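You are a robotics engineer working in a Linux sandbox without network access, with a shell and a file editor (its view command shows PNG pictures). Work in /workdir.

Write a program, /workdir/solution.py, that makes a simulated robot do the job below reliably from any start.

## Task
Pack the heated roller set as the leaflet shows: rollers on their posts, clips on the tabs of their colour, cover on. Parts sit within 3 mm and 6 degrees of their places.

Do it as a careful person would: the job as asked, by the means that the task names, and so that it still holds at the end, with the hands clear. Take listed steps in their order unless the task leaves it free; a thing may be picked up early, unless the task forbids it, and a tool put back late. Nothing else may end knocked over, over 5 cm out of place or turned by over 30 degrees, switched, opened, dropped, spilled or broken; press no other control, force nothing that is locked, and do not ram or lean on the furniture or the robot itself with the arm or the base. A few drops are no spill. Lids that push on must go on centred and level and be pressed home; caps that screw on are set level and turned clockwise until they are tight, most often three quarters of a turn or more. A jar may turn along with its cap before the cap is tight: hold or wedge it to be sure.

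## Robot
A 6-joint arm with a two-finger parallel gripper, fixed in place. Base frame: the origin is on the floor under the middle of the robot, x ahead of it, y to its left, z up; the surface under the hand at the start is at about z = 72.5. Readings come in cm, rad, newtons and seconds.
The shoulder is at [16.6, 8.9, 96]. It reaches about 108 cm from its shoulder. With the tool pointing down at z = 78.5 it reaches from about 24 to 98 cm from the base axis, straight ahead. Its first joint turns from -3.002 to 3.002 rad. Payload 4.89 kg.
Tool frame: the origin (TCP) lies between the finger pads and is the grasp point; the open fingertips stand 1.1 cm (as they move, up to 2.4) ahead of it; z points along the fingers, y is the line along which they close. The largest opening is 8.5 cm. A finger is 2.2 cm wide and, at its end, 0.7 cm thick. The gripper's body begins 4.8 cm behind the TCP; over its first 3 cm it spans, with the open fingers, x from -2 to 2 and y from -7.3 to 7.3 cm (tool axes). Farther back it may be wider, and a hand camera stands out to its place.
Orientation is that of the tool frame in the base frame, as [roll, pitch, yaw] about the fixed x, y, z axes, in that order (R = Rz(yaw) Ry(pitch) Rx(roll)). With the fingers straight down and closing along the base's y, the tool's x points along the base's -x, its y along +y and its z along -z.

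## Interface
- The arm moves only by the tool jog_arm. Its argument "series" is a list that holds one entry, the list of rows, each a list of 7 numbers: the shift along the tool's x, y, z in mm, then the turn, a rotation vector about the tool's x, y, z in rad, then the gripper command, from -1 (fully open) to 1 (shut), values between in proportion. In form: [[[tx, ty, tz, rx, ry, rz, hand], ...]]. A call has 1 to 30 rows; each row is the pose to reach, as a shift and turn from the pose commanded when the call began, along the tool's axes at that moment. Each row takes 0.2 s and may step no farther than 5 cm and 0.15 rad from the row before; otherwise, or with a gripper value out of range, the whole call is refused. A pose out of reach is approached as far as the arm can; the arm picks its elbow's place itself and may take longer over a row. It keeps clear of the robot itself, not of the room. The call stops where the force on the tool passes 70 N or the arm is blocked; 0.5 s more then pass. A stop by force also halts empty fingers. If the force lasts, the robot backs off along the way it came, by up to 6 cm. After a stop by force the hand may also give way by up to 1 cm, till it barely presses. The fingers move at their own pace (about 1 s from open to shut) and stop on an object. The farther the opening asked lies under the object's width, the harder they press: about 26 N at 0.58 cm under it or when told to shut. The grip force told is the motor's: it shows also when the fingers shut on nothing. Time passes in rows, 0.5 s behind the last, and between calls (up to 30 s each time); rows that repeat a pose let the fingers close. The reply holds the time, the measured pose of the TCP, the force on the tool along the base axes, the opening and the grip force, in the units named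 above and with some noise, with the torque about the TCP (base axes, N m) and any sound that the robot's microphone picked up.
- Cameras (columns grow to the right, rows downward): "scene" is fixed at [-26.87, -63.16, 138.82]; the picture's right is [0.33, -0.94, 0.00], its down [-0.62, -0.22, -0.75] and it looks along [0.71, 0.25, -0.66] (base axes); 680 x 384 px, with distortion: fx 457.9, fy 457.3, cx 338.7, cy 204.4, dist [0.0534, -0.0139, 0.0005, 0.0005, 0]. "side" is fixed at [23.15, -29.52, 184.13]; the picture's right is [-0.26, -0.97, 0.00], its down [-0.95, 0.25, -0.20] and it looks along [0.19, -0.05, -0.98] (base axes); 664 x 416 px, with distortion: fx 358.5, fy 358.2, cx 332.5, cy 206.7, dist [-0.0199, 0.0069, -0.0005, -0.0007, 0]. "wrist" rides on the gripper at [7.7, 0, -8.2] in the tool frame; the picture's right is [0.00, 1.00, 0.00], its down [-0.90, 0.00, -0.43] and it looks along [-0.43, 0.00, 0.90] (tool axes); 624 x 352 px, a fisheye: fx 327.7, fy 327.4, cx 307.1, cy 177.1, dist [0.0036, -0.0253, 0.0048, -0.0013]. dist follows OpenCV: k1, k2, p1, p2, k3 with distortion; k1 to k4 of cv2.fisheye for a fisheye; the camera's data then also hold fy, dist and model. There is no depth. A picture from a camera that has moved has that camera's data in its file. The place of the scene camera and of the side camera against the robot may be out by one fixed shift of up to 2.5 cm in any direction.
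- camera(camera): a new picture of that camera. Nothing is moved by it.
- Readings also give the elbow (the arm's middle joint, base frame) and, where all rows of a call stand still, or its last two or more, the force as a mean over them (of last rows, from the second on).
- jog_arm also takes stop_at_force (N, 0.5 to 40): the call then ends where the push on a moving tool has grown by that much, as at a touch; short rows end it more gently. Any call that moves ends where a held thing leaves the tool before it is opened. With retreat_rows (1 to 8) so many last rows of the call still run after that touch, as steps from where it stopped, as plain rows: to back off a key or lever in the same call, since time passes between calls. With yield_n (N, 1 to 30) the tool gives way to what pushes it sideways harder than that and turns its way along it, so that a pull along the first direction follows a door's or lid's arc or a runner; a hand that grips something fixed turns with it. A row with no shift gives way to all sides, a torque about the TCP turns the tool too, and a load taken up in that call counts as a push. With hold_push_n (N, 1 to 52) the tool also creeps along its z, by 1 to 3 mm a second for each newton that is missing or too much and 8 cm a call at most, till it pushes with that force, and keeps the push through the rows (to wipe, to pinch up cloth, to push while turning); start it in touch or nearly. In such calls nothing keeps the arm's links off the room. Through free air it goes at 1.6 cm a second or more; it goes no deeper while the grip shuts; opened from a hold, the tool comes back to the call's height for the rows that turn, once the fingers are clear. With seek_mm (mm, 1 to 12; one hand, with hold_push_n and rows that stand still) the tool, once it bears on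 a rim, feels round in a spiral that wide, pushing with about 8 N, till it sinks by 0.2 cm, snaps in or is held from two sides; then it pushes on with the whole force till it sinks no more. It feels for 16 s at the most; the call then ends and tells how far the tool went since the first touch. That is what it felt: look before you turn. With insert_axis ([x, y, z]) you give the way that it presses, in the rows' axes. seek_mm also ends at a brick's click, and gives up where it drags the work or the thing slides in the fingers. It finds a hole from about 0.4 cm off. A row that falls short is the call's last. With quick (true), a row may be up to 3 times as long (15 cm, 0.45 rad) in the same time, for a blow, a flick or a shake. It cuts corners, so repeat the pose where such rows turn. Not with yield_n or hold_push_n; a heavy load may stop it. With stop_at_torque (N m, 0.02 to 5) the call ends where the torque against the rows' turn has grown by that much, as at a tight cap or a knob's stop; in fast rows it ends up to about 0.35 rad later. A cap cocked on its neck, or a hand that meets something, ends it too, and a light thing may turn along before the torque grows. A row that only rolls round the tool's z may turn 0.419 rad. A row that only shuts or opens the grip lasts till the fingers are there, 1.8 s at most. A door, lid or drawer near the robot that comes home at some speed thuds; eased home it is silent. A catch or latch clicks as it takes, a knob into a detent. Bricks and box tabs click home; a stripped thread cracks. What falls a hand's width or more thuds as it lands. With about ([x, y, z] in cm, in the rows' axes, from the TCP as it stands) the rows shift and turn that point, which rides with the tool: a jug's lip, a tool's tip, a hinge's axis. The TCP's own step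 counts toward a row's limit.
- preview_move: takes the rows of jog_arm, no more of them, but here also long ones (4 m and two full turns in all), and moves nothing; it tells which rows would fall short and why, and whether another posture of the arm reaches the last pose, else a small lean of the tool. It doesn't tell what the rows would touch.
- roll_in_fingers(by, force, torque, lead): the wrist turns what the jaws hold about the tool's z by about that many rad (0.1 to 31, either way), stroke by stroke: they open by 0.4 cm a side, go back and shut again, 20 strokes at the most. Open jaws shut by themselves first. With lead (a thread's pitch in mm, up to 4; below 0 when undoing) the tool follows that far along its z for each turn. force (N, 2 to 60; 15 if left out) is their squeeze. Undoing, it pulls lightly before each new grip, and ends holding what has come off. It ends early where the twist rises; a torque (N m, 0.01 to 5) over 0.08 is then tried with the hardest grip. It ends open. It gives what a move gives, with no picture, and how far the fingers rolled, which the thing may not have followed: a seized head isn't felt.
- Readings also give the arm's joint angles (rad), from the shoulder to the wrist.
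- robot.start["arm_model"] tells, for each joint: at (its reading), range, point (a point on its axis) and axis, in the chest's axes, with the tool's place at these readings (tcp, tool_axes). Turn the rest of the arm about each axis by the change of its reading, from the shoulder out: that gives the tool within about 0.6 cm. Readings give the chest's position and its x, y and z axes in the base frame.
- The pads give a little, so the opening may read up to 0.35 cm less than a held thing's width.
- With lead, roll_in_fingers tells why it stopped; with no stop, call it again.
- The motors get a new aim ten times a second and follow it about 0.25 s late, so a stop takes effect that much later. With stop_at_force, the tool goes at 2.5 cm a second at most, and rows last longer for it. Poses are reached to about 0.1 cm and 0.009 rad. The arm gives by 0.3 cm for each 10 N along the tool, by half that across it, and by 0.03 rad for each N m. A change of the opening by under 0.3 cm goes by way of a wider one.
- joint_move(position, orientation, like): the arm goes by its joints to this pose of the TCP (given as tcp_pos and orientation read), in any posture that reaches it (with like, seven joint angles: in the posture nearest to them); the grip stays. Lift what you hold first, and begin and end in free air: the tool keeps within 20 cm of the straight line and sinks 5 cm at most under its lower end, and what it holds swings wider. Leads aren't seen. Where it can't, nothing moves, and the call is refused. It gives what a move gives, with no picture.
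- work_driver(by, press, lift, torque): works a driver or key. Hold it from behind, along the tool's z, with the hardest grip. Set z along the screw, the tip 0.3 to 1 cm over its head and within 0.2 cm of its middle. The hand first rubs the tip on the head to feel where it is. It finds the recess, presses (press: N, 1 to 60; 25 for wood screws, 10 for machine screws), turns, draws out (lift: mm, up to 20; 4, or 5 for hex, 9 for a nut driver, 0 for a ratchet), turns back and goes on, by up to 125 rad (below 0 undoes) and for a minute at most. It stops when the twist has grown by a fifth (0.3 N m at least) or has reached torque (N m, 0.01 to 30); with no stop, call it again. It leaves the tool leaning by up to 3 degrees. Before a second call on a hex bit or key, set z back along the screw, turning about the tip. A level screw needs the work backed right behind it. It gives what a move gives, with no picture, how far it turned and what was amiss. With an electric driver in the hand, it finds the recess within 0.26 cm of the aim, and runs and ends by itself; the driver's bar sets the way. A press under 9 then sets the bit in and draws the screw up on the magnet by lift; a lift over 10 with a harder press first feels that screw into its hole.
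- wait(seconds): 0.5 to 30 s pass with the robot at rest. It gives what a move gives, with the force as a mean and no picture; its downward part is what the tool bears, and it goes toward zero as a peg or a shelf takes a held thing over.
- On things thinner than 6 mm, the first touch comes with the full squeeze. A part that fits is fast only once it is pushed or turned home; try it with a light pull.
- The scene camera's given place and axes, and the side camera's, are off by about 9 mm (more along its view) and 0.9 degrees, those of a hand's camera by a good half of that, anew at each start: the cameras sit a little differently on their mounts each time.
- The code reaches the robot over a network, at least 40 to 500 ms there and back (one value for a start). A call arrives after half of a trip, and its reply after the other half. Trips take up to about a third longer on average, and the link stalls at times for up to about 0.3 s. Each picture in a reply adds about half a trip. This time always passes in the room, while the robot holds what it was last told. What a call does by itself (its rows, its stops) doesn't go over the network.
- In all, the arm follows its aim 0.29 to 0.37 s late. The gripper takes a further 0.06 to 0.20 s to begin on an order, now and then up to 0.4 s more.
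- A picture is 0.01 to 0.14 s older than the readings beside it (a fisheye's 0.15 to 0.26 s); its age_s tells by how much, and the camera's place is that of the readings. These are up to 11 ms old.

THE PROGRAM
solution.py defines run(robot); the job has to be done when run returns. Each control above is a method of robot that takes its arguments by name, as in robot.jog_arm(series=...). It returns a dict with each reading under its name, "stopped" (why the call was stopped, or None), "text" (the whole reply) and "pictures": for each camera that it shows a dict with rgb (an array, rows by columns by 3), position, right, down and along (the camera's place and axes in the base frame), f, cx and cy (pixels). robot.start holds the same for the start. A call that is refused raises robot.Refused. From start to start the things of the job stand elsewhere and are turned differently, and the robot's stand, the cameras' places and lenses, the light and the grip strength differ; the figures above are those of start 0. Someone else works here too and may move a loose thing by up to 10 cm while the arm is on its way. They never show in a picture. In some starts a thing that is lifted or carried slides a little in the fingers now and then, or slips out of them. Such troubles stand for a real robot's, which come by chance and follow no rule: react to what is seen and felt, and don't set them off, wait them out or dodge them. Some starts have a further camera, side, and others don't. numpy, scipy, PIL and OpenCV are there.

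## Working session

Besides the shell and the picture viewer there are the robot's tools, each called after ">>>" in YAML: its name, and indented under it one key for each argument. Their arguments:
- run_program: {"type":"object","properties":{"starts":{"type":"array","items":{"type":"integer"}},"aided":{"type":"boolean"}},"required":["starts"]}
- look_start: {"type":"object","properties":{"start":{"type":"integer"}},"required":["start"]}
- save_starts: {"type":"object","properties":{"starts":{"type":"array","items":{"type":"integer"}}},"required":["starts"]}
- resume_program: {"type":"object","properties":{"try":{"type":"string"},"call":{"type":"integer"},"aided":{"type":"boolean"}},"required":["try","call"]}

Start 0 reads:
time_s: 0.0
tcp_pos: [52.53, -34.58, 105.2]
orientation: [-3.142, 0.0, 3.142]
contact_force: [-0.3, 0.1, 0.1]
moment: [-0.05, -0.01, 0.0]
gripper_width: 8.52
grasp_force: 0.1
joint angles: [-0.873, 0.192, 0.0, 1.593, 1.784, 1.571, -0.873]
elbow: [11.78, -5.78, 137.67]
chest position: [0.0, 0.0, 95.99]
chest axes: [[1.0, 0.0, 0.0], [0.0, 1.0, 0.0], [0.0, 0.0, 1.0]]
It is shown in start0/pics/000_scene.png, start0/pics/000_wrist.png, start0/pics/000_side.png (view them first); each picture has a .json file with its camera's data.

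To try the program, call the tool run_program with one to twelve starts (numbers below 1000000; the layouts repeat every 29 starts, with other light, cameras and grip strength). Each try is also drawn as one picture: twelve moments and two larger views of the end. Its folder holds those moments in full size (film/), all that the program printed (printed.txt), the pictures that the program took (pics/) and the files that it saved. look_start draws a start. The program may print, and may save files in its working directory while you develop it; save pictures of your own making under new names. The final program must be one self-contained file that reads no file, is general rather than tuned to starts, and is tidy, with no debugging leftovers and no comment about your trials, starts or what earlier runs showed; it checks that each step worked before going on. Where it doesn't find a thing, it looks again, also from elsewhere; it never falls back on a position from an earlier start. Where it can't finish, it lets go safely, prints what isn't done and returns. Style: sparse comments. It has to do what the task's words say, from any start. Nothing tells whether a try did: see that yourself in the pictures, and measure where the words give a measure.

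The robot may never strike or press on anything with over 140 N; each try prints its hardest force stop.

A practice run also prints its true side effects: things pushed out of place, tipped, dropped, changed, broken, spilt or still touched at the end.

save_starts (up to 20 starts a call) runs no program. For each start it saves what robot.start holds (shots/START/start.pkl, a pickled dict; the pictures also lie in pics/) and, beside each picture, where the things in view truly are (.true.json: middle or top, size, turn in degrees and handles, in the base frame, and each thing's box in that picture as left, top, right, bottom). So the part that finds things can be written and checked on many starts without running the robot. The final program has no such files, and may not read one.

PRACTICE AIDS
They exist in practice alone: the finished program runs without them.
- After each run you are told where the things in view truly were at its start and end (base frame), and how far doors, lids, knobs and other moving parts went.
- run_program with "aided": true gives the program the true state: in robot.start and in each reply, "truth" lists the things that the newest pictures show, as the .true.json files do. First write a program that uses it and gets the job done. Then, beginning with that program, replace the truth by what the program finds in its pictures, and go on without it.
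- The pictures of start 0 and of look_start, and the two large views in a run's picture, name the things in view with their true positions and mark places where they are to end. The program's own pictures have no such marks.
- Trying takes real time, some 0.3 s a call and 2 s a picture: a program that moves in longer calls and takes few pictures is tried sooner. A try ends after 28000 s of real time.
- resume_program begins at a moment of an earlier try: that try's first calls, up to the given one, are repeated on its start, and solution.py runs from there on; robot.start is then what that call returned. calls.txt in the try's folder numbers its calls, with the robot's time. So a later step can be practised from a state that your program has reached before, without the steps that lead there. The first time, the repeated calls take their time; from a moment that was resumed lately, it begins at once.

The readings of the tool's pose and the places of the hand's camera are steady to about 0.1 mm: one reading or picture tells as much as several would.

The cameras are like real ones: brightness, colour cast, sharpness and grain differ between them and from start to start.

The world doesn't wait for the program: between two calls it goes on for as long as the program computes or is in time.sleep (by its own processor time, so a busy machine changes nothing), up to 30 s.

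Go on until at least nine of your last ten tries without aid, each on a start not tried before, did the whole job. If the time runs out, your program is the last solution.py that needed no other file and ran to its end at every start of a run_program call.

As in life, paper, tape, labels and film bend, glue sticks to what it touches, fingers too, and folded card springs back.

```bash
cd /workdir; ls -laR . | head -50; cat start0/pics/*.json; nproc; free -g; python3 -c "import cv2, scipy, numpy; print(cv2.__version__, scipy.__version__, numpy.__version__)"; python3 --version
```

```text
.:
total 16
drwxr-xr-x  4 agent agent 4096 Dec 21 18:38 .
drwxr-xr-x 22 root  root  4096 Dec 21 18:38 ..
drwxr-xr-x  2 agent agent 4096 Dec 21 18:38 pics
drwxr-xr-x  3 agent agent 4096 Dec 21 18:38 start0

./pics:
total 8
drwxr-xr-x 2 agent agent 4096 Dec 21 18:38 .
drwxr-xr-x 4 agent agent 4096 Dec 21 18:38 ..

./start0:
total 12
drwxr-xr-x 3 agent agent 4096 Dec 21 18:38 .
drwxr-xr-x 4 agent agent 4096 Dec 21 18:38 ..
drwxr-xr-x 2 agent agent 4096 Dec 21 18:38 pics

./start0/pics:
total 1044
drwxr-xr-x 2 agent agent   4096 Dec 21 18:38 .
drwxr-xr-x 3 agent agent   4096 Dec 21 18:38 ..
-rw-r--r-- 1 agent agent    274 Jan  1  1970 000_scene.json
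-rw-r--r-- 1 agent agent 340429 Jan  1  1970 000_scene.png
-rw-r--r-- 1 agent agent    278 Jan  1  1970 000_side.json
-rw-r--r-- 1 agent agent 394387 Jan  1  1970 000_side.png
-rw-r--r-- 1 agent agent    273 Jan  1  1970 000_wrist.json
-rw-r--r-- 1 agent agent 306336 Jan  1  1970 000_wrist.png
{"position": [-26.87, -63.16, 138.82], "right": [0.3314, -0.9435, 0.0], "down": [-0.6225, -0.2186, -0.7515], "along": [0.709, 0.249, -0.6597], "f": 457.9, "cx": 338.7, "cy": 204.4, "fy": 457.3, "dist": [0.0534, -0.0139, 0.0005, 0.0005, 0], "model": "radial", "age_s": 0.092}{"position": [23.15, -29.52, 184.13], "right": [-0.2575, -0.9663, 0.0], "down": [-0.9476, 0.2525, -0.1958], "along": [0.1892, -0.0504, -0.9806], "f": 358.5, "cx": 332.5, "cy": 206.7, "fy": 358.2, "dist": [-0.0199, 0.0069, -0.0005, -0.0007, 0], "model": "radial", "age_s": 0.091}{"position": [44.89, -34.63, 113.22], "right": [-0.0003, 1.0, -0.0009], "down": [0.9027, 0.0006, 0.4303], "along": [0.4303, -0.0007, -0.9027], "f": 327.7, "cx": 307.1, "cy": 177.1, "fy": 327.4, "dist": [0.0036, -0.0253, 0.0048, -0.0013], "model": "fisheye", "age_s": 0.189}2
               total        used        free      shared  buff/cache   available
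Mem:               3           0           3           0           0           3
Swap:              0           0           0
4.12.0 1.16.1 2.3.5
Python 3.13.15
```

View /workdir/start0/pics/000_scene.png

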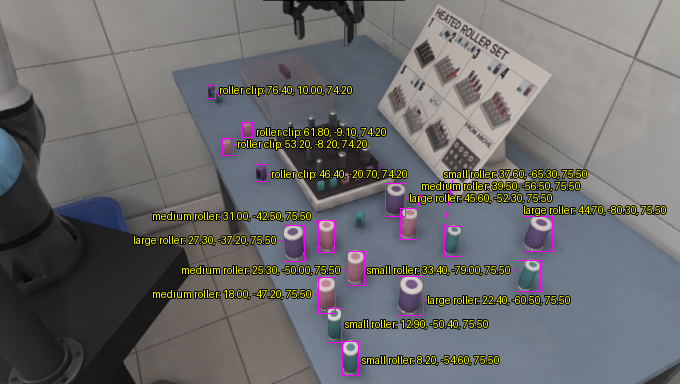

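View /workdir/start0/pics/000_wrist.png

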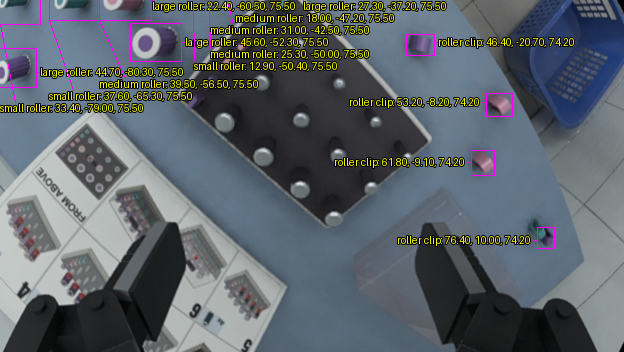

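View /workdir/start0/pics/000_side.png

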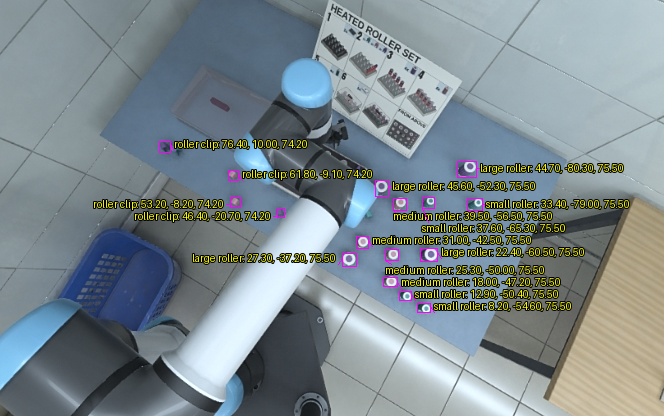

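>>> save_starts:
  starts: [0,1,2,3,4,5,6,7,8,9,10,11,12,13,14]

```text
shots/0: start.pkl, pics/000_scene.true.json, pics/000_wrist.true.json, pics/000_side.true.json
shots/1: start.pkl, pics/000_scene.true.json, pics/000_wrist.true.json, pics/000_side.true.json
shots/2: start.pkl, pics/000_scene.true.json, pics/000_wrist.true.json, pics/000_side.true.json
shots/3: start.pkl, pics/000_scene.true.json, pics/000_wrist.true.json, pics/000_side.true.json
shots/4: start.pkl, pics/000_scene.true.json, pics/000_wrist.true.json, pics/000_side.true.json
shots/5: start.pkl, pics/000_scene.true.json, pics/000_wrist.true.json, pics/000_side.true.json
shots/6: start.pkl, pics/000_scene.true.json, pics/000_wrist.true.json, pics/000_side.true.json
shots/7: start.pkl, pics/000_scene.true.json, pics/000_wrist.true.json, pics/000_side.true.json
shots/8: start.pkl, pics/000_scene.true.json, pics/000_wrist.true.json, pics/000_side.true.json
shots/9: start.pkl, pics/000_scene.true.json, pics/000_wrist.true.json, pics/000_side.true.json
shots/10: start.pkl, pics/000_scene.true.json, pics/000_wrist.true.json, pics/000_side.true.json
shots/11: start.pkl, pics/000_scene.true.json, pics/000_wrist.true.json, pics/000_side.true.json
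shots/12: start.pkl, pics/000_scene.true.json, pics/000_wrist.true.json, pics/000_side.true.json
shots/13: start.pkl, pics/000_scene.true.json, pics/000_wrist.true.json, pics/000_side.true.json
shots/14: start.pkl, pics/000_scene.true.json, pics/000_wrist.true.json, pics/000_side.true.json
```

```bash
cd /workdir; ls -la shots/0 shots/0/pics; cat shots/0/pics/000_side.true.json; echo; python3 -c "
import pickle
d=pickle.load(open('shots/0/start.pkl','rb'))
for k,v in d.items():
    if k=='pictures':
        for c,p in v.items(): print(c,{a:(b if a!='rgb' else b.shape) for a,b in p.items()})
    else: print(k,repr(v))
"
```

```text
shots/0:
total 2236
drwxr-xr-x  3 agent agent    4096 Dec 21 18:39 .
drwxr-xr-x 17 agent agent    4096 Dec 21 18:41 ..
drwxr-xr-x  2 agent agent    4096 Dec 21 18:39 pics
-rw-r--r--  1 agent agent 2274360 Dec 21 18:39 start.pkl

shots/0/pics:
total 1008
drwxr-xr-x 2 agent agent   4096 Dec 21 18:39 .
drwxr-xr-x 3 agent agent   4096 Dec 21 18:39 ..
-rw-r--r-- 1 agent agent    274 Jan  1  1970 000_scene.json
-rw-r--r-- 1 agent agent 323829 Jan  1  1970 000_scene.png
-rw-r--r-- 1 agent agent   2643 Jan  1  1970 000_scene.true.json
-rw-r--r-- 1 agent agent    278 Jan  1  1970 000_side.json
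-rw-r--r-- 1 agent agent 379122 Jan  1  1970 000_side.png
-rw-r--r-- 1 agent agent   2645 Jan  1  1970 000_side.true.json
-rw-r--r-- 1 agent agent    273 Jan  1  1970 000_wrist.json
-rw-r--r-- 1 agent agent 289625 Jan  1  1970 000_wrist.png
-rw-r--r-- 1 agent agent   2606 Jan  1  1970 000_wrist.true.json
{"time_s": 0.0, "things": [{"name": "large roller", "centre": [22.4, -60.5, 75.5], "size": [3.6, 3.6, 6.0], "yaw": -60.0, "tilt": 0, "foot_top_z": [72.5, 78.5], "box": [420, 248, 437, 261]}, {"name": "large roller", "centre": [45.6, -52.3, 75.5], "size": [3.6, 3.6, 6.0], "yaw": 178.0, "tilt": 0, "foot_top_z": [72.5, 78.5], "box": [375, 180, 388, 196]}, {"name": "large roller", "centre": [44.7, -80.3, 75.5], "size": [3.6, 3.6, 6.0], "yaw": -26.0, "tilt": 0, "foot_top_z": [72.5, 78.5], "box": [457, 161, 476, 177]}, {"name": "large roller", "centre": [27.3, -37.2, 75.5], "size": [3.6, 3.6, 6.0], "yaw": 54.0, "tilt": 0, "foot_top_z": [72.5, 78.5], "box": [342, 253, 356, 266]}, {"name": "medium roller", "centre": [18.0, -47.2, 75.5], "size": [2.9, 2.9, 6.0], "yaw": -87.0, "tilt": 0, "foot_top_z": [72.5, 78.5], "box": [383, 277, 397, 286]}, {"name": "medium roller", "centre": [39.5, -56.5, 75.5], "size": [2.9, 2.9, 6.0], "yaw": -168.0, "tilt": 0, "foot_top_z": [72.5, 78.5], "box": [393, 198, 406, 210]}, {"name": "medium roller", "centre": [31.0, -42.5, 75.5], "size": [2.9, 2.9, 6.0], "yaw": -32.0, "tilt": 0, "foot_top_z": [72.5, 78.5], "box": [356, 236, 368, 248]}, {"name": "medium roller", "centre": [25.3, -50.0, 75.5], "size": [2.9, 2.9, 6.0], "yaw": 78.0, "tilt": 0, "foot_top_z": [72.5, 78.5], "box": [385, 249, 398, 260]}, {"name": "small roller", "centre": [37.6, -65.3, 75.5], "size": [2.3, 2.3, 6.0], "yaw": -168.0, "tilt": 0, "foot_top_z": [72.5, 78.5], "box": [422, 197,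 434, 208]}, {"name": "small roller", "centre": [33.4, -79.0, 75.5], "size": [2.3, 2.3, 6.0], "yaw": 20.0, "tilt": 0, "foot_top_z": [72.5, 78.5], "box": [467, 198, 482, 210]}, {"name": "small roller", "centre": [8.2, -54.6, 75.5], "size": [2.3, 2.3, 6.0], "yaw": -2.0, "tilt": 0, "foot_top_z": [72.5, 78.5], "box": [417, 303, 430, 312]}, {"name": "small roller", "centre": [12.9, -50.4, 75.5], "size": [2.3, 2.3, 6.0], "yaw": -150.0, "tilt": 0, "foot_top_z": [72.5, 78.5], "box": [399, 291, 411, 300]}, {"name": "roller clip", "centre": [46.4, -20.7, 74.2], "size": [1.8, 1.8, 3.4], "yaw": 81.0, "tilt": 0, "foot_top_z": [72.5, 75.9], "box": [277, 208, 284, 217]}, {"name": "roller clip", "centre": [76.4, 10.0, 74.2], "size": [1.8, 1.8, 3.4], "yaw": 106.0, "tilt": 0, "foot_top_z": [72.5, 75.9], "box": [159, 141, 170, 152]}, {"name": "roller clip", "centre": [53.2, -8.2, 74.2], "size": [1.8, 1.8, 3.4], "yaw": -139.0, "tilt": 0, "foot_top_z": [72.5, 75.9], "box": [230, 197, 240, 207]}, {"name": "roller clip", "centre": [61.8, -9.1, 74.2], "size": [1.8, 1.8, 3.4], "yaw": 42.0, "tilt": 0, "foot_top_z": [72.5, 75.9], "box": [228, 170, 238, 180]}]}
stopped None
text 'time_s: 0.0\ntcp_pos: [52.53, -34.58, 105.2]\norientation: [-3.142, 0.0, 3.142]\ncontact_force: [-0.3, 0.1, 0.1]\nmoment: [-0.05, -0.01, 0.0]\ngripper_width: 8.52\ngrasp_force: 0.1\njoint angles: [-0.873, 0.192, 0.0, 1.593, 1.784, 1.571, -0.873]\nelbow: [11.78, -5.78, 137.67]\nchest position: [0.0, 0.0, 95.99]\nchest axes: [[1.0, 0.0, 0.0], [0.0, 1.0, 0.0], [0.0, 0.0, 1.0]]'
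time_s 0.0
tcp_pos [52.53, -34.58, 105.2]
orientation [-3.142, 0.0, 3.142]
contact_force [-0.3, 0.1, 0.1]
moment [-0.05, -0.01, 0.0]
gripper_width 8.52
grasp_force 0.1
joint angles [-0.873, 0.192, 0.0, 1.593, 1.784, 1.571, -0.873]
elbow [11.78, -5.78, 137.67]
chest position [0.0, 0.0, 95.99]
chest axes [[1.0, 0.0, 0.0], [0.0, 1.0, 0.0], [0.0, 0.0, 1.0]]
scene {'position': array([-26.87, -63.16, 138.82]), 'right': array([ 0.3314, -0.9435,  0.    ]), 'down': array([-0.6225, -0.2186, -0.7515]), 'along': array([ 0.709 ,  0.249 , -0.6597]), 'f': 457.9, 'cx': 338.7, 'cy': 204.4, 'fy': 457.3, 'dist': array([ 0.0534, -0.0139,  0.0005,  0.0005,  0.    ]), 'model': 'radial', 'age_s': 0.092, 'rgb': (384, 680, 3)}
wrist {'position': array([ 44.89, -34.63, 113.22]), 'right': array([-3.e-04,  1.e+00, -9.e-04]), 'down': array([9.027e-01, 6.000e-04, 4.303e-01]), 'along': array([ 4.303e-01, -7.000e-04, -9.027e-01]), 'f': 327.7, 'cx': 307.1, 'cy': 177.1, 'fy': 327.4, 'dist': array([ 0.0036, -0.0253,  0.0048, -0.0013]), 'model': 'fisheye', 'age_s': 0.189, 'rgb': (352, 624, 3)}
side {'position': array([ 23.15, -29.52, 184.13]), 'right': array([-0.2575, -0.9663,  0.    ]), 'down': array([-0.9476,  0.2525, -0.1958]), 'along': array([ 0.1892, -0.0504, -0.9806]), 'f': 358.5, 'cx': 332.5, 'cy': 206.7, 'fy': 358.2, 'dist': array([-0.0199,  0.0069, -0.0005, -0.0007,  0.    ]), 'model': 'radial', 'age_s': 0.091, 'rgb': (416, 664, 3)}
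arm_model {'at': [-0.87232, 0.19111, 0.0, 1.59331, 1.78442, 1.5708, -0.87214], 'range': [[-2.96706, 2.96706], [-1.65806, 1.95477], [0.0, 0.0], [0.03491, 2.86234], [-1.15192, 4.76475], [-2.96706, 2.96706], [-3.05433, 3.05433]], 'point': [[6.0, 0.0, 0.0], [16.57, 8.87, 0.0], [16.57, 8.87, 0.0], [11.73, -5.73, 41.73], [36.36, -35.07, 33.41], [46.09, -26.9, 33.41], [52.52, -34.56, 23.41]], 'axis': [[0.0, 0.0, 1.0], [0.7658, 0.6431, 0.0], [0.0, 0.0, 0.0], [0.7658, 0.6431, 0.0], [-0.7658, -0.6431, 0.0], [-0.6431, 0.7658, 0.0], [0.0001, 0.0001, -1.0]], 'slides': [False, False, False, False, False, False, False], 'tcp': [52.52, -34.56, 9.21], 'tool_axes': [[-1.0, 0.0002, -0.0001], [0.0002, 1.0, 0.0001], [0.0001, 0.0001, -1.0]]}
```

```bash
cd /workdir; mkdir -p view; python3 -c "
import cv2, numpy as np
for s in [0]:
    for c in ['scene','wrist','side']:
        im=cv2.imread(f'shots/{s}/pics/000_{c}.png')
        cv2.imwrite(f'view/{c}.png',cv2.resize(im,None,fx=2.5,fy=2.5,interpolation=cv2.INTER_CUBIC))
ims=[]
for s in range(1,13):
    im=cv2.imread(f'shots/{s}/pics/000_scene.png'); print(s, im.shape, cv2.imread(f'shots/{s}/pics/000_wrist.png').shape, cv2.imread(f'shots/{s}/pics/000_side.png').shape)
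    ims.append(cv2.resize(im,(680,384)))
cv2.imwrite('view/all_scene.png',np.vstack([np.hstack(ims[i*3:i*3+3]) for i in range(4)]))
ims=[]
for s in range(1,13):
    im=cv2.imread(f'shots/{s}/pics/000_wrist.png')
    ims.append(cv2.resize(im,(680,384)))
cv2.imwrite('view/all_wrist.png',np.vstack([np.hstack(ims[i*3:i*3+3]) for i in range(4)]))
"
```

```text
1 (384, 680, 3) (352, 624, 3) (416, 664, 3)
2 (384, 680, 3) (352, 624, 3) (416, 664, 3)
3 (384, 680, 3) (352, 624, 3) (416, 664, 3)
4 (384, 680, 3) (352, 624, 3) (416, 664, 3)
5 (384, 680, 3) (352, 624, 3) (416, 664, 3)
6 (384, 680, 3) (352, 624, 3) (416, 664, 3)
7 (384, 680, 3) (352, 624, 3) (416, 664, 3)
8 (384, 680, 3) (352, 624, 3) (416, 664, 3)
9 (384, 680, 3) (352, 624, 3) (416, 664, 3)
10 (384, 680, 3) (352, 624, 3) (416, 664, 3)
11 (384, 680, 3) (352, 624, 3) (416, 664, 3)
12 (384, 680, 3) (352, 624, 3) (416, 664, 3)
```

View /workdir/view/scene.png

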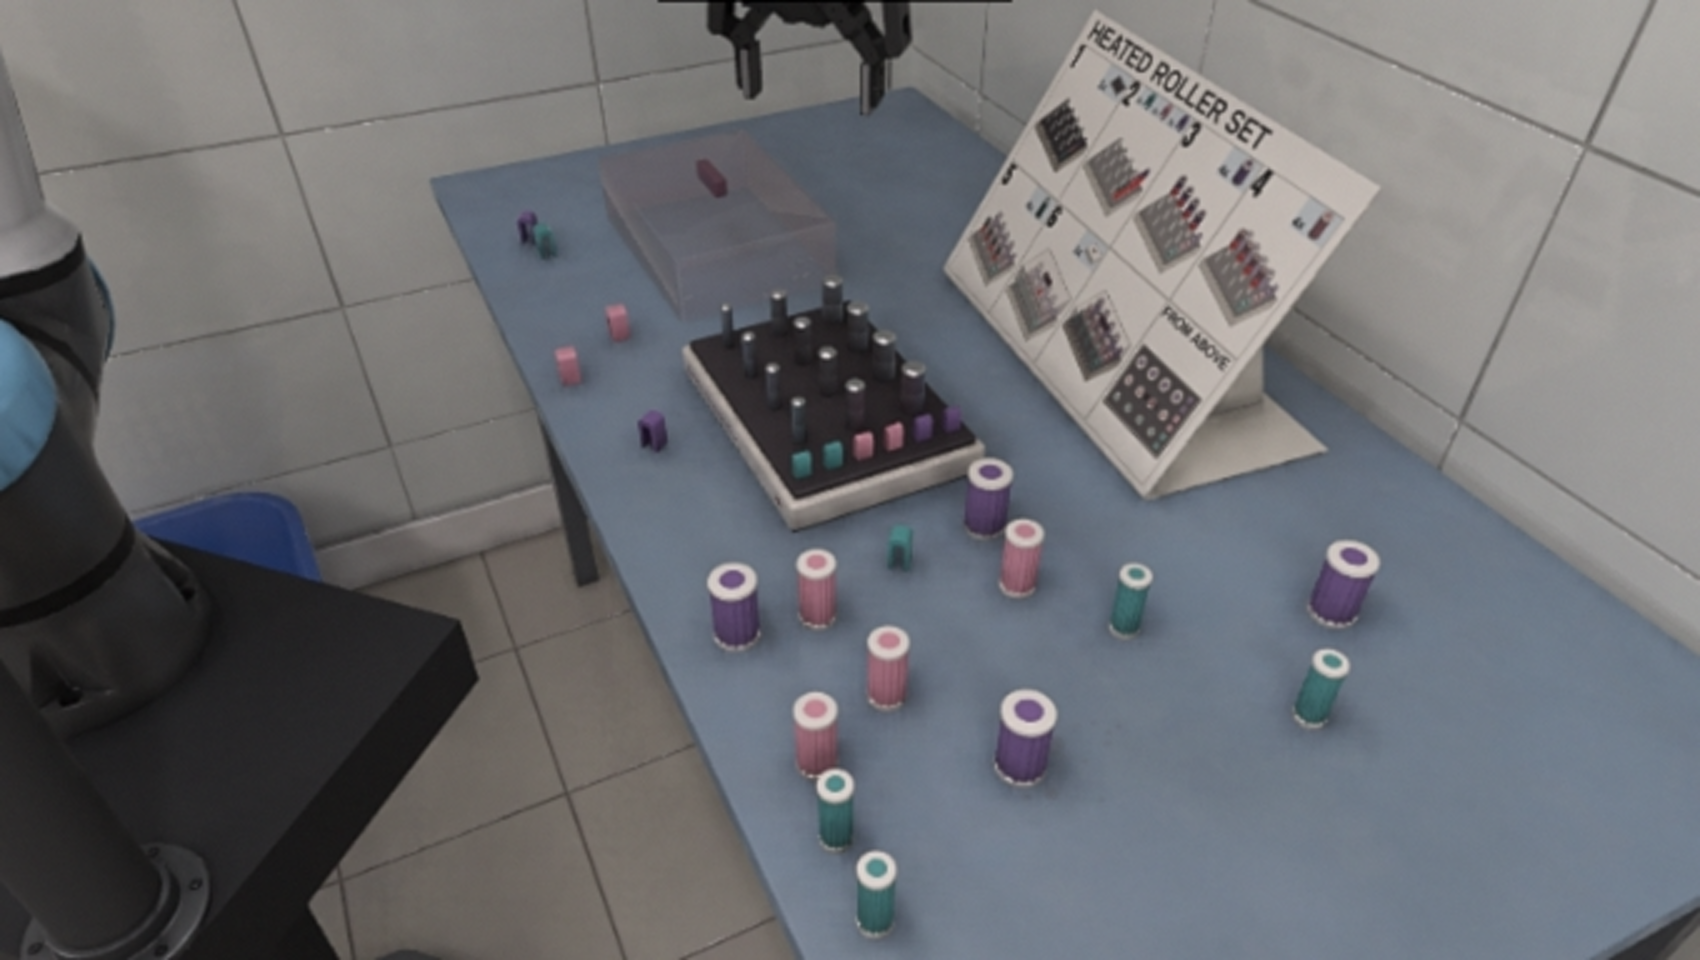

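View /workdir/view/all_scene.png

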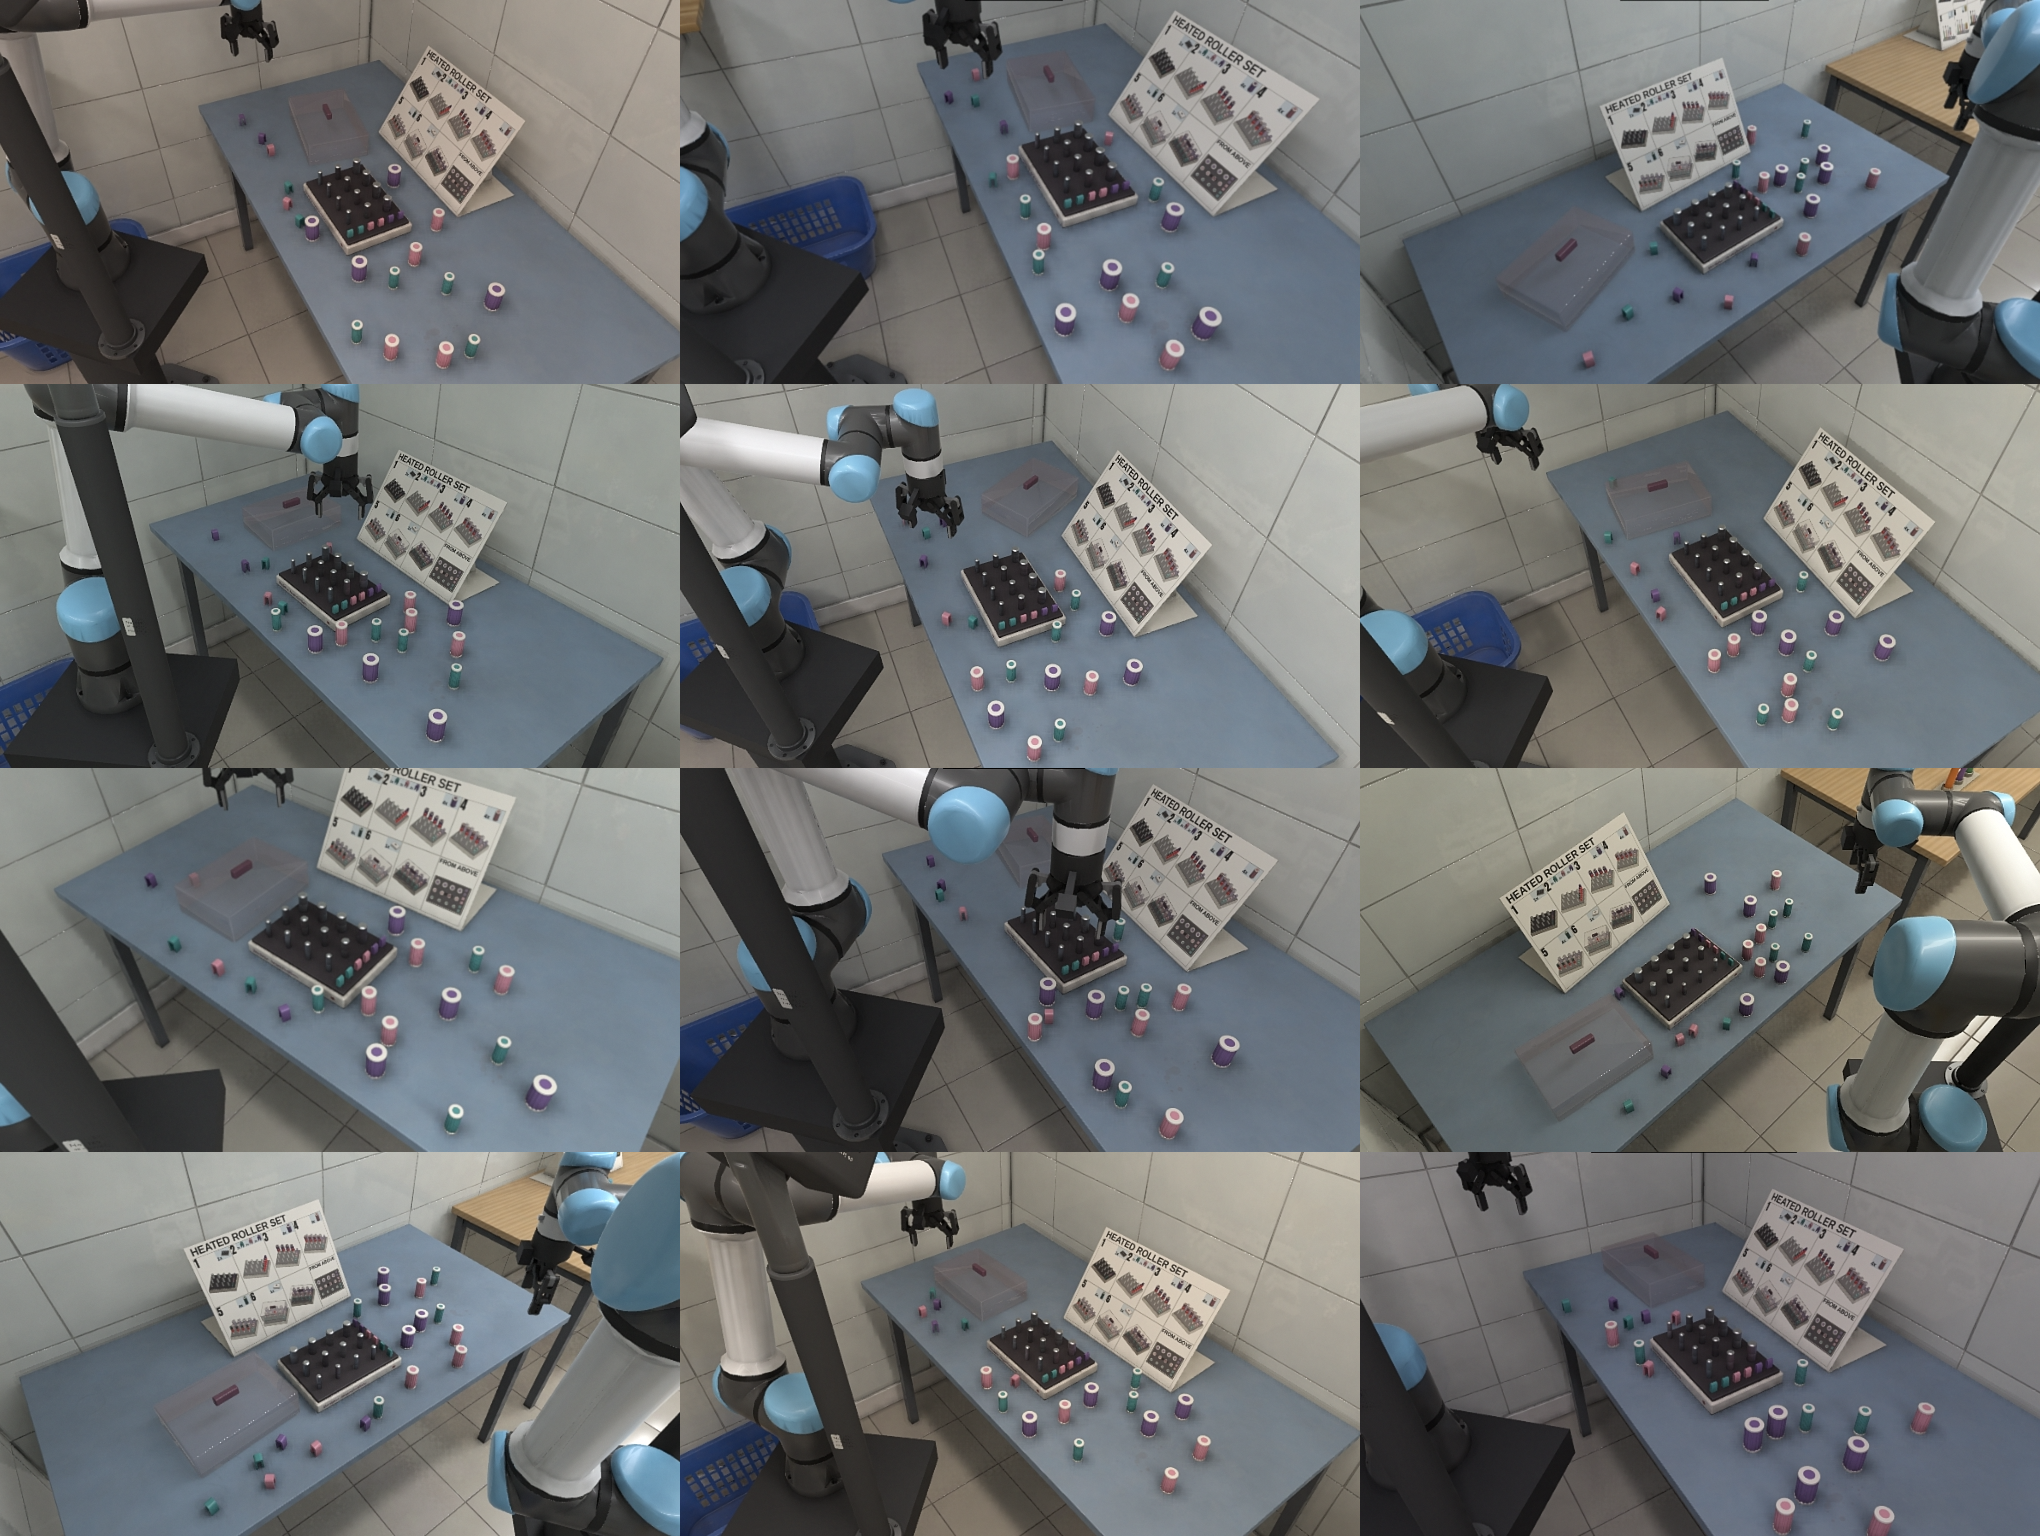

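View /workdir/view/all_wrist.png

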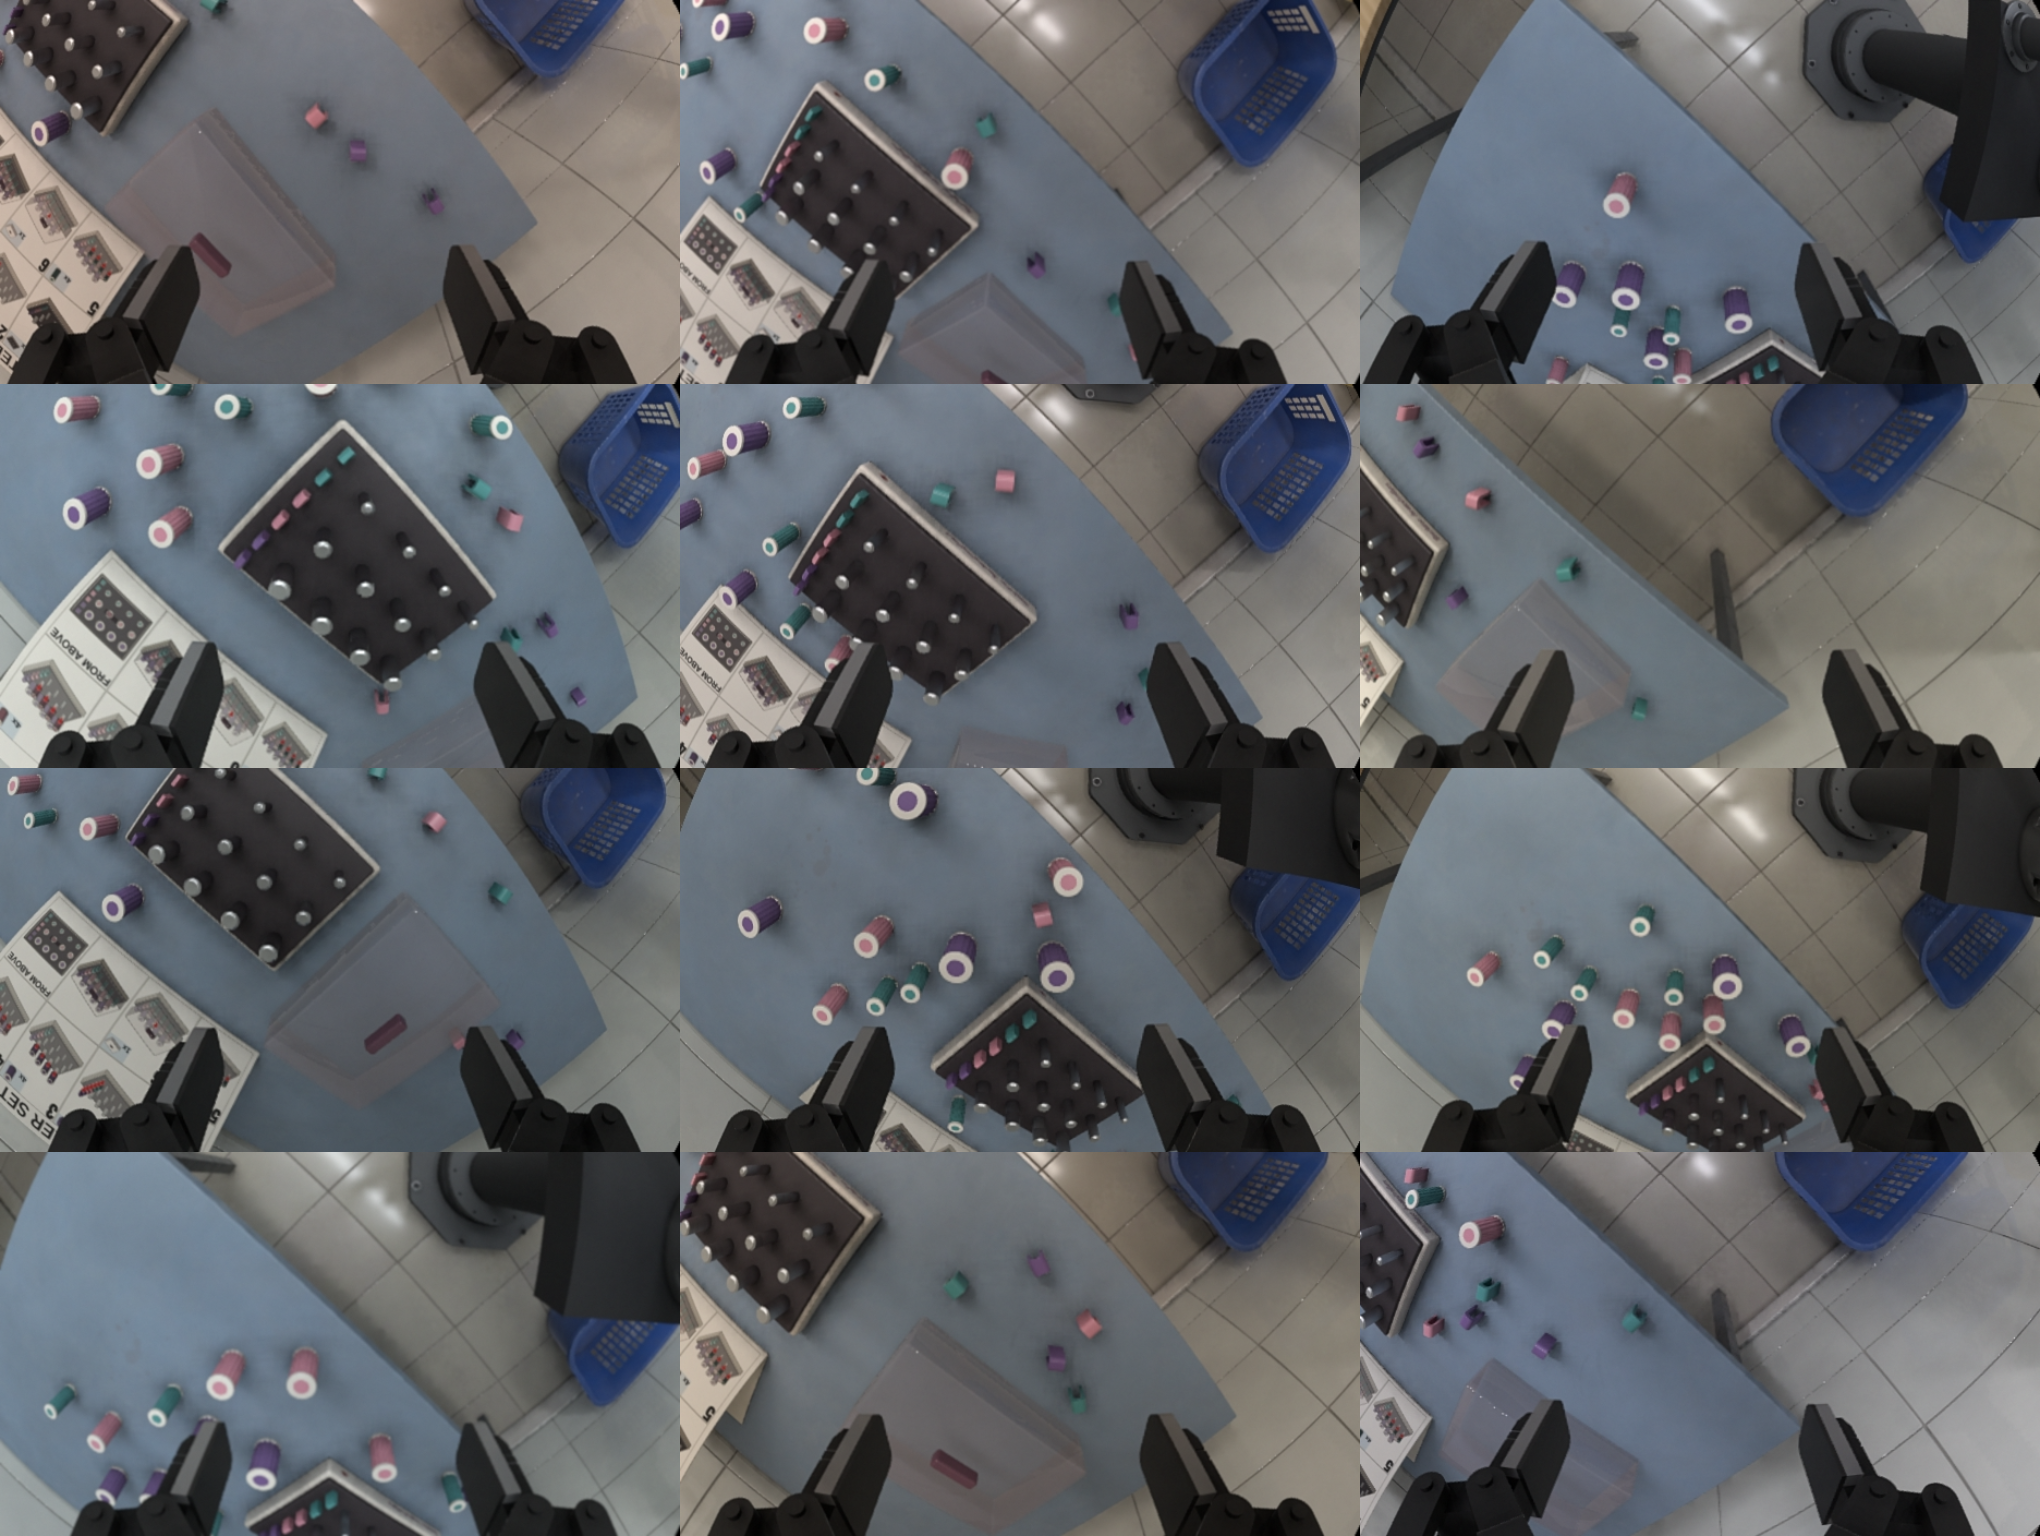

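>>> save_starts:
  starts: [15,16,17,18,19,20,21,22,23,24,25,26,27,28]

```text
shots/15: start.pkl, pics/000_scene.true.json, pics/000_wrist.true.json, pics/000_side.true.json
shots/16: start.pkl, pics/000_scene.true.json, pics/000_wrist.true.json, pics/000_side.true.json
shots/17: start.pkl, pics/000_scene.true.json, pics/000_wrist.true.json, pics/000_side.true.json
shots/18: start.pkl, pics/000_scene.true.json, pics/000_wrist.true.json, pics/000_side.true.json
shots/19: start.pkl, pics/000_scene.true.json, pics/000_wrist.true.json, pics/000_side.true.json
shots/20: start.pkl, pics/000_scene.true.json, pics/000_wrist.true.json, pics/000_side.true.json
shots/21: start.pkl, pics/000_scene.true.json, pics/000_wrist.true.json, pics/000_side.true.json
shots/22: start.pkl, pics/000_scene.true.json, pics/000_wrist.true.json, pics/000_side.true.json
shots/23: start.pkl, pics/000_scene.true.json, pics/000_wrist.true.json, pics/000_side.true.json
shots/24: start.pkl, pics/000_scene.true.json, pics/000_wrist.true.json, pics/000_side.true.json
shots/25: start.pkl, pics/000_scene.true.json, pics/000_wrist.true.json, pics/000_side.true.json
shots/26: start.pkl, pics/000_scene.true.json, pics/000_wrist.true.json, pics/000_side.true.json
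shots/27: start.pkl, pics/000_scene.true.json, pics/000_wrist.true.json, pics/000_side.true.json
shots/28: start.pkl, pics/000_scene.true.json, pics/000_wrist.true.json, pics/000_side.true.json
```

```bash
cd /workdir; python3 -c "
import json,glob,pickle,collections
names=collections.Counter()
for s in range(29):
    try: d=pickle.load(open(f'shots/{s}/start.pkl','rb'))
    except Exception as e: continue
    print(s,d['tcp_pos'],d['orientation'],d['chest position'],list(d['pictures']), d['pictures']['wrist']['f'],d['pictures']['wrist']['cx'],d['pictures']['wrist']['cy'], d['pictures']['scene']['position'])
    for f in glob.glob(f'shots/{s}/pics/*.true.json'):
        t=json.load(open(f))
        for th in t['things']:
            names[th['name']]+=1
            if 'roller' not in th['name'] or th['name'] not in ('large roller','small roller','medium roller','roller clip'): print('   ',f[-16:],th)
print(names)
"
```

```text
0 [52.53, -34.58, 105.2] [-3.142, 0.0, 3.142] [0.0, 0.0, 95.99] ['scene', 'wrist', 'side'] 327.7 307.1 177.1 [-26.87 -63.16 138.82]
1 [61.41, -15.71, 106.52] [-3.142, 0.0, -3.141] [-0.01, 0.01, 96.0] ['scene', 'wrist', 'side'] 327.7 307.1 177.1 [-53.34 -76.93 175.84]
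2 [50.99, -28.05, 104.84] [3.142, 0.0, -3.141] [-0.0, 0.01, 96.0] ['scene', 'wrist', 'side'] 327.7 307.1 177.1 [-13.89 -69.7  151.65]
3 [4.25, -56.54, 102.81] [3.141, 0.0, 3.14] [-0.0, -0.0, 95.99] ['scene', 'wrist', 'side'] 327.7 307.1 177.1 [ 50.69  42.65 161.61]
4 [42.98, -40.96, 102.49] [-3.141, 0.0, 3.142] [-0.01, -0.01, 96.0] ['scene', 'wrist', 'side'] 327.7 307.1 177.1 [-69.21 -53.58 161.63]
5 [35.53, -27.8, 103.79] [-3.141, 0.0, -3.142] [0.02, 0.01, 96.0] ['scene', 'wrist', 'side'] 327.7 307.1 177.1 [-45.21 -78.42 181.12]
6 [56.02, -1.75, 103.88] [3.141, 0.0, 3.141] [-0.0, -0.0, 96.0] ['scene', 'wrist', 'side'] 327.7 307.1 177.1 [-36.19 -67.88 182.95]
7 [51.41, -30.56, 108.19] [3.142, 0.0, -3.141] [-0.01, 0.0, 96.0] ['scene', 'wrist', 'side'] 327.7 307.1 177.1 [-33.24 -37.53 153.63]
8 [19.23, -45.72, 103.61] [3.141, 0.0, 3.142] [0.02, 0.01, 96.02] ['scene', 'wrist', 'side'] 327.7 307.1 177.1 [-38.27 -52.63 150.73]
9 [15.95, -52.81, 107.71] [-3.142, 0.0, -3.142] [0.0, -0.01, 96.0] ['scene', 'wrist', 'side'] 327.7 307.1 177.1 [ 49.22  37.87 192.73]
10 [14.76, -43.12, 99.14] [-3.141, 0.0, -3.142] [-0.0, 0.0, 95.99] ['scene', 'wrist', 'side'] 327.7 307.1 177.1 [ 44.66  33.56 155.25]
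11 [63.58, -10.73, 102.97] [-3.141, 0.0, 3.141] [-0.02, 0.01, 95.99] ['scene', 'wrist', 'side'] 327.7 307.1 177.1 [-59.78 -53.4  174.55]
12 [55.48, 7.83, 102.79] [3.142, 0.0, 3.142] [-0.01, 0.0, 96.0] ['scene', 'wrist', 'side'] 327.7 307.1 177.1 [-39.15 -58.22 144.87]
13 [49.74, -33.62, 102.32] [3.142, 0.0, -3.141] [-0.0, 0.0, 96.02] ['scene', 'wrist', 'side'] 327.7 307.1 177.1 [ 57.01  28.55 169.8 ]
14 [53.42, -29.53, 97.86] [-3.142, 0.0, -3.141] [0.02, -0.0, 95.98] ['scene', 'wrist', 'side'] 327.7 307.1 177.1 [-48.49 -66.95 166.76]
15 [48.13, -25.86, 104.29] [-3.142, 0.0, -3.142] [-0.01, 0.01, 96.01] ['scene', 'wrist', 'side'] 327.7 307.1 177.1 [-34.03 -62.52 159.82]
16 [22.55, -57.48, 103.46] [3.141, 0.0, 3.142] [-0.0, -0.0, 96.01] ['scene', 'wrist', 'side'] 327.7 307.1 177.1 [ 51.88  35.18 159.02]
17 [11.91, -43.0, 99.67] [3.142, 0.0, 3.142] [0.02, 0.01, 96.0] ['scene', 'wrist', 'side'] 327.7 307.1 177.1 [ 64.76  41.07 160.95]
18 [11.1, -55.31, 100.65] [-3.141, 0.0, -3.142] [0.0, 0.01, 95.99] ['scene', 'wrist', 'side'] 327.7 307.1 177.1 [ 85.4   16.63 170.81]
19 [45.91, 20.69, 102.64] [3.142, 0.0, 3.142] [-0.01, 0.01, 96.0] ['scene', 'wrist', 'side'] 327.7 307.1 177.1 [-16.24 -46.26 148.46]
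20 [18.18, -42.76, 108.58] [-3.14, 0.0, 3.141] [0.01, -0.01, 96.01] ['scene', 'wrist', 'side'] 327.7 307.1 177.1 [ 90.77   1.01 170.3 ]
21 [22.43, -41.65, 105.02] [3.141, 0.0, 3.141] [-0.01, 0.01, 96.01] ['scene', 'wrist', 'side'] 327.7 307.1 177.1 [ 62.23  33.86 148.98]
22 [28.45, -41.87, 98.44] [-3.141, 0.0, 3.141] [-0.0, 0.0, 96.01] ['scene', 'wrist', 'side'] 327.7 307.1 177.1 [ 51.34  36.48 153.78]
23 [34.94, -45.39, 98.19] [-3.141, 0.0, -3.141] [-0.0, -0.0, 96.0] ['scene', 'wrist', 'side'] 327.7 307.1 177.1 [ 62.49  30.62 156.31]
24 [30.94, -43.87, 101.07] [3.142, 0.0, 3.142] [-0.02, -0.0, 96.0] ['scene', 'wrist', 'side'] 327.7 307.1 177.1 [  16.46 -124.26  178.99]
25 [16.51, -53.77, 104.31] [-3.141, 0.0, 3.142] [-0.02, -0.01, 96.0] ['scene', 'wrist', 'side'] 327.7 307.1 177.1 [ 61.11  25.71 166.86]
26 [20.82, -44.6, 104.8] [3.142, 0.0, 3.141] [0.01, -0.01, 96.0] ['scene', 'wrist', 'side'] 327.7 307.1 177.1 [ 55.27  32.65 162.82]
27 [35.26, -37.39, 98.78] [-3.141, 0.0, -3.14] [-0.01, -0.02, 95.99] ['scene', 'wrist', 'side'] 327.7 307.1 177.1 [-27.06 -61.58 158.18]
28 [14.46, -55.33, 105.28] [3.141, 0.0, 3.142] [0.0, -0.01, 96.01] ['scene', 'wrist', 'side'] 327.7 307.1 177.1 [ 41.23  40.97 144.99]
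Counter({'large roller': 348, 'medium roller': 348, 'small roller': 348, 'roller clip': 348})
```

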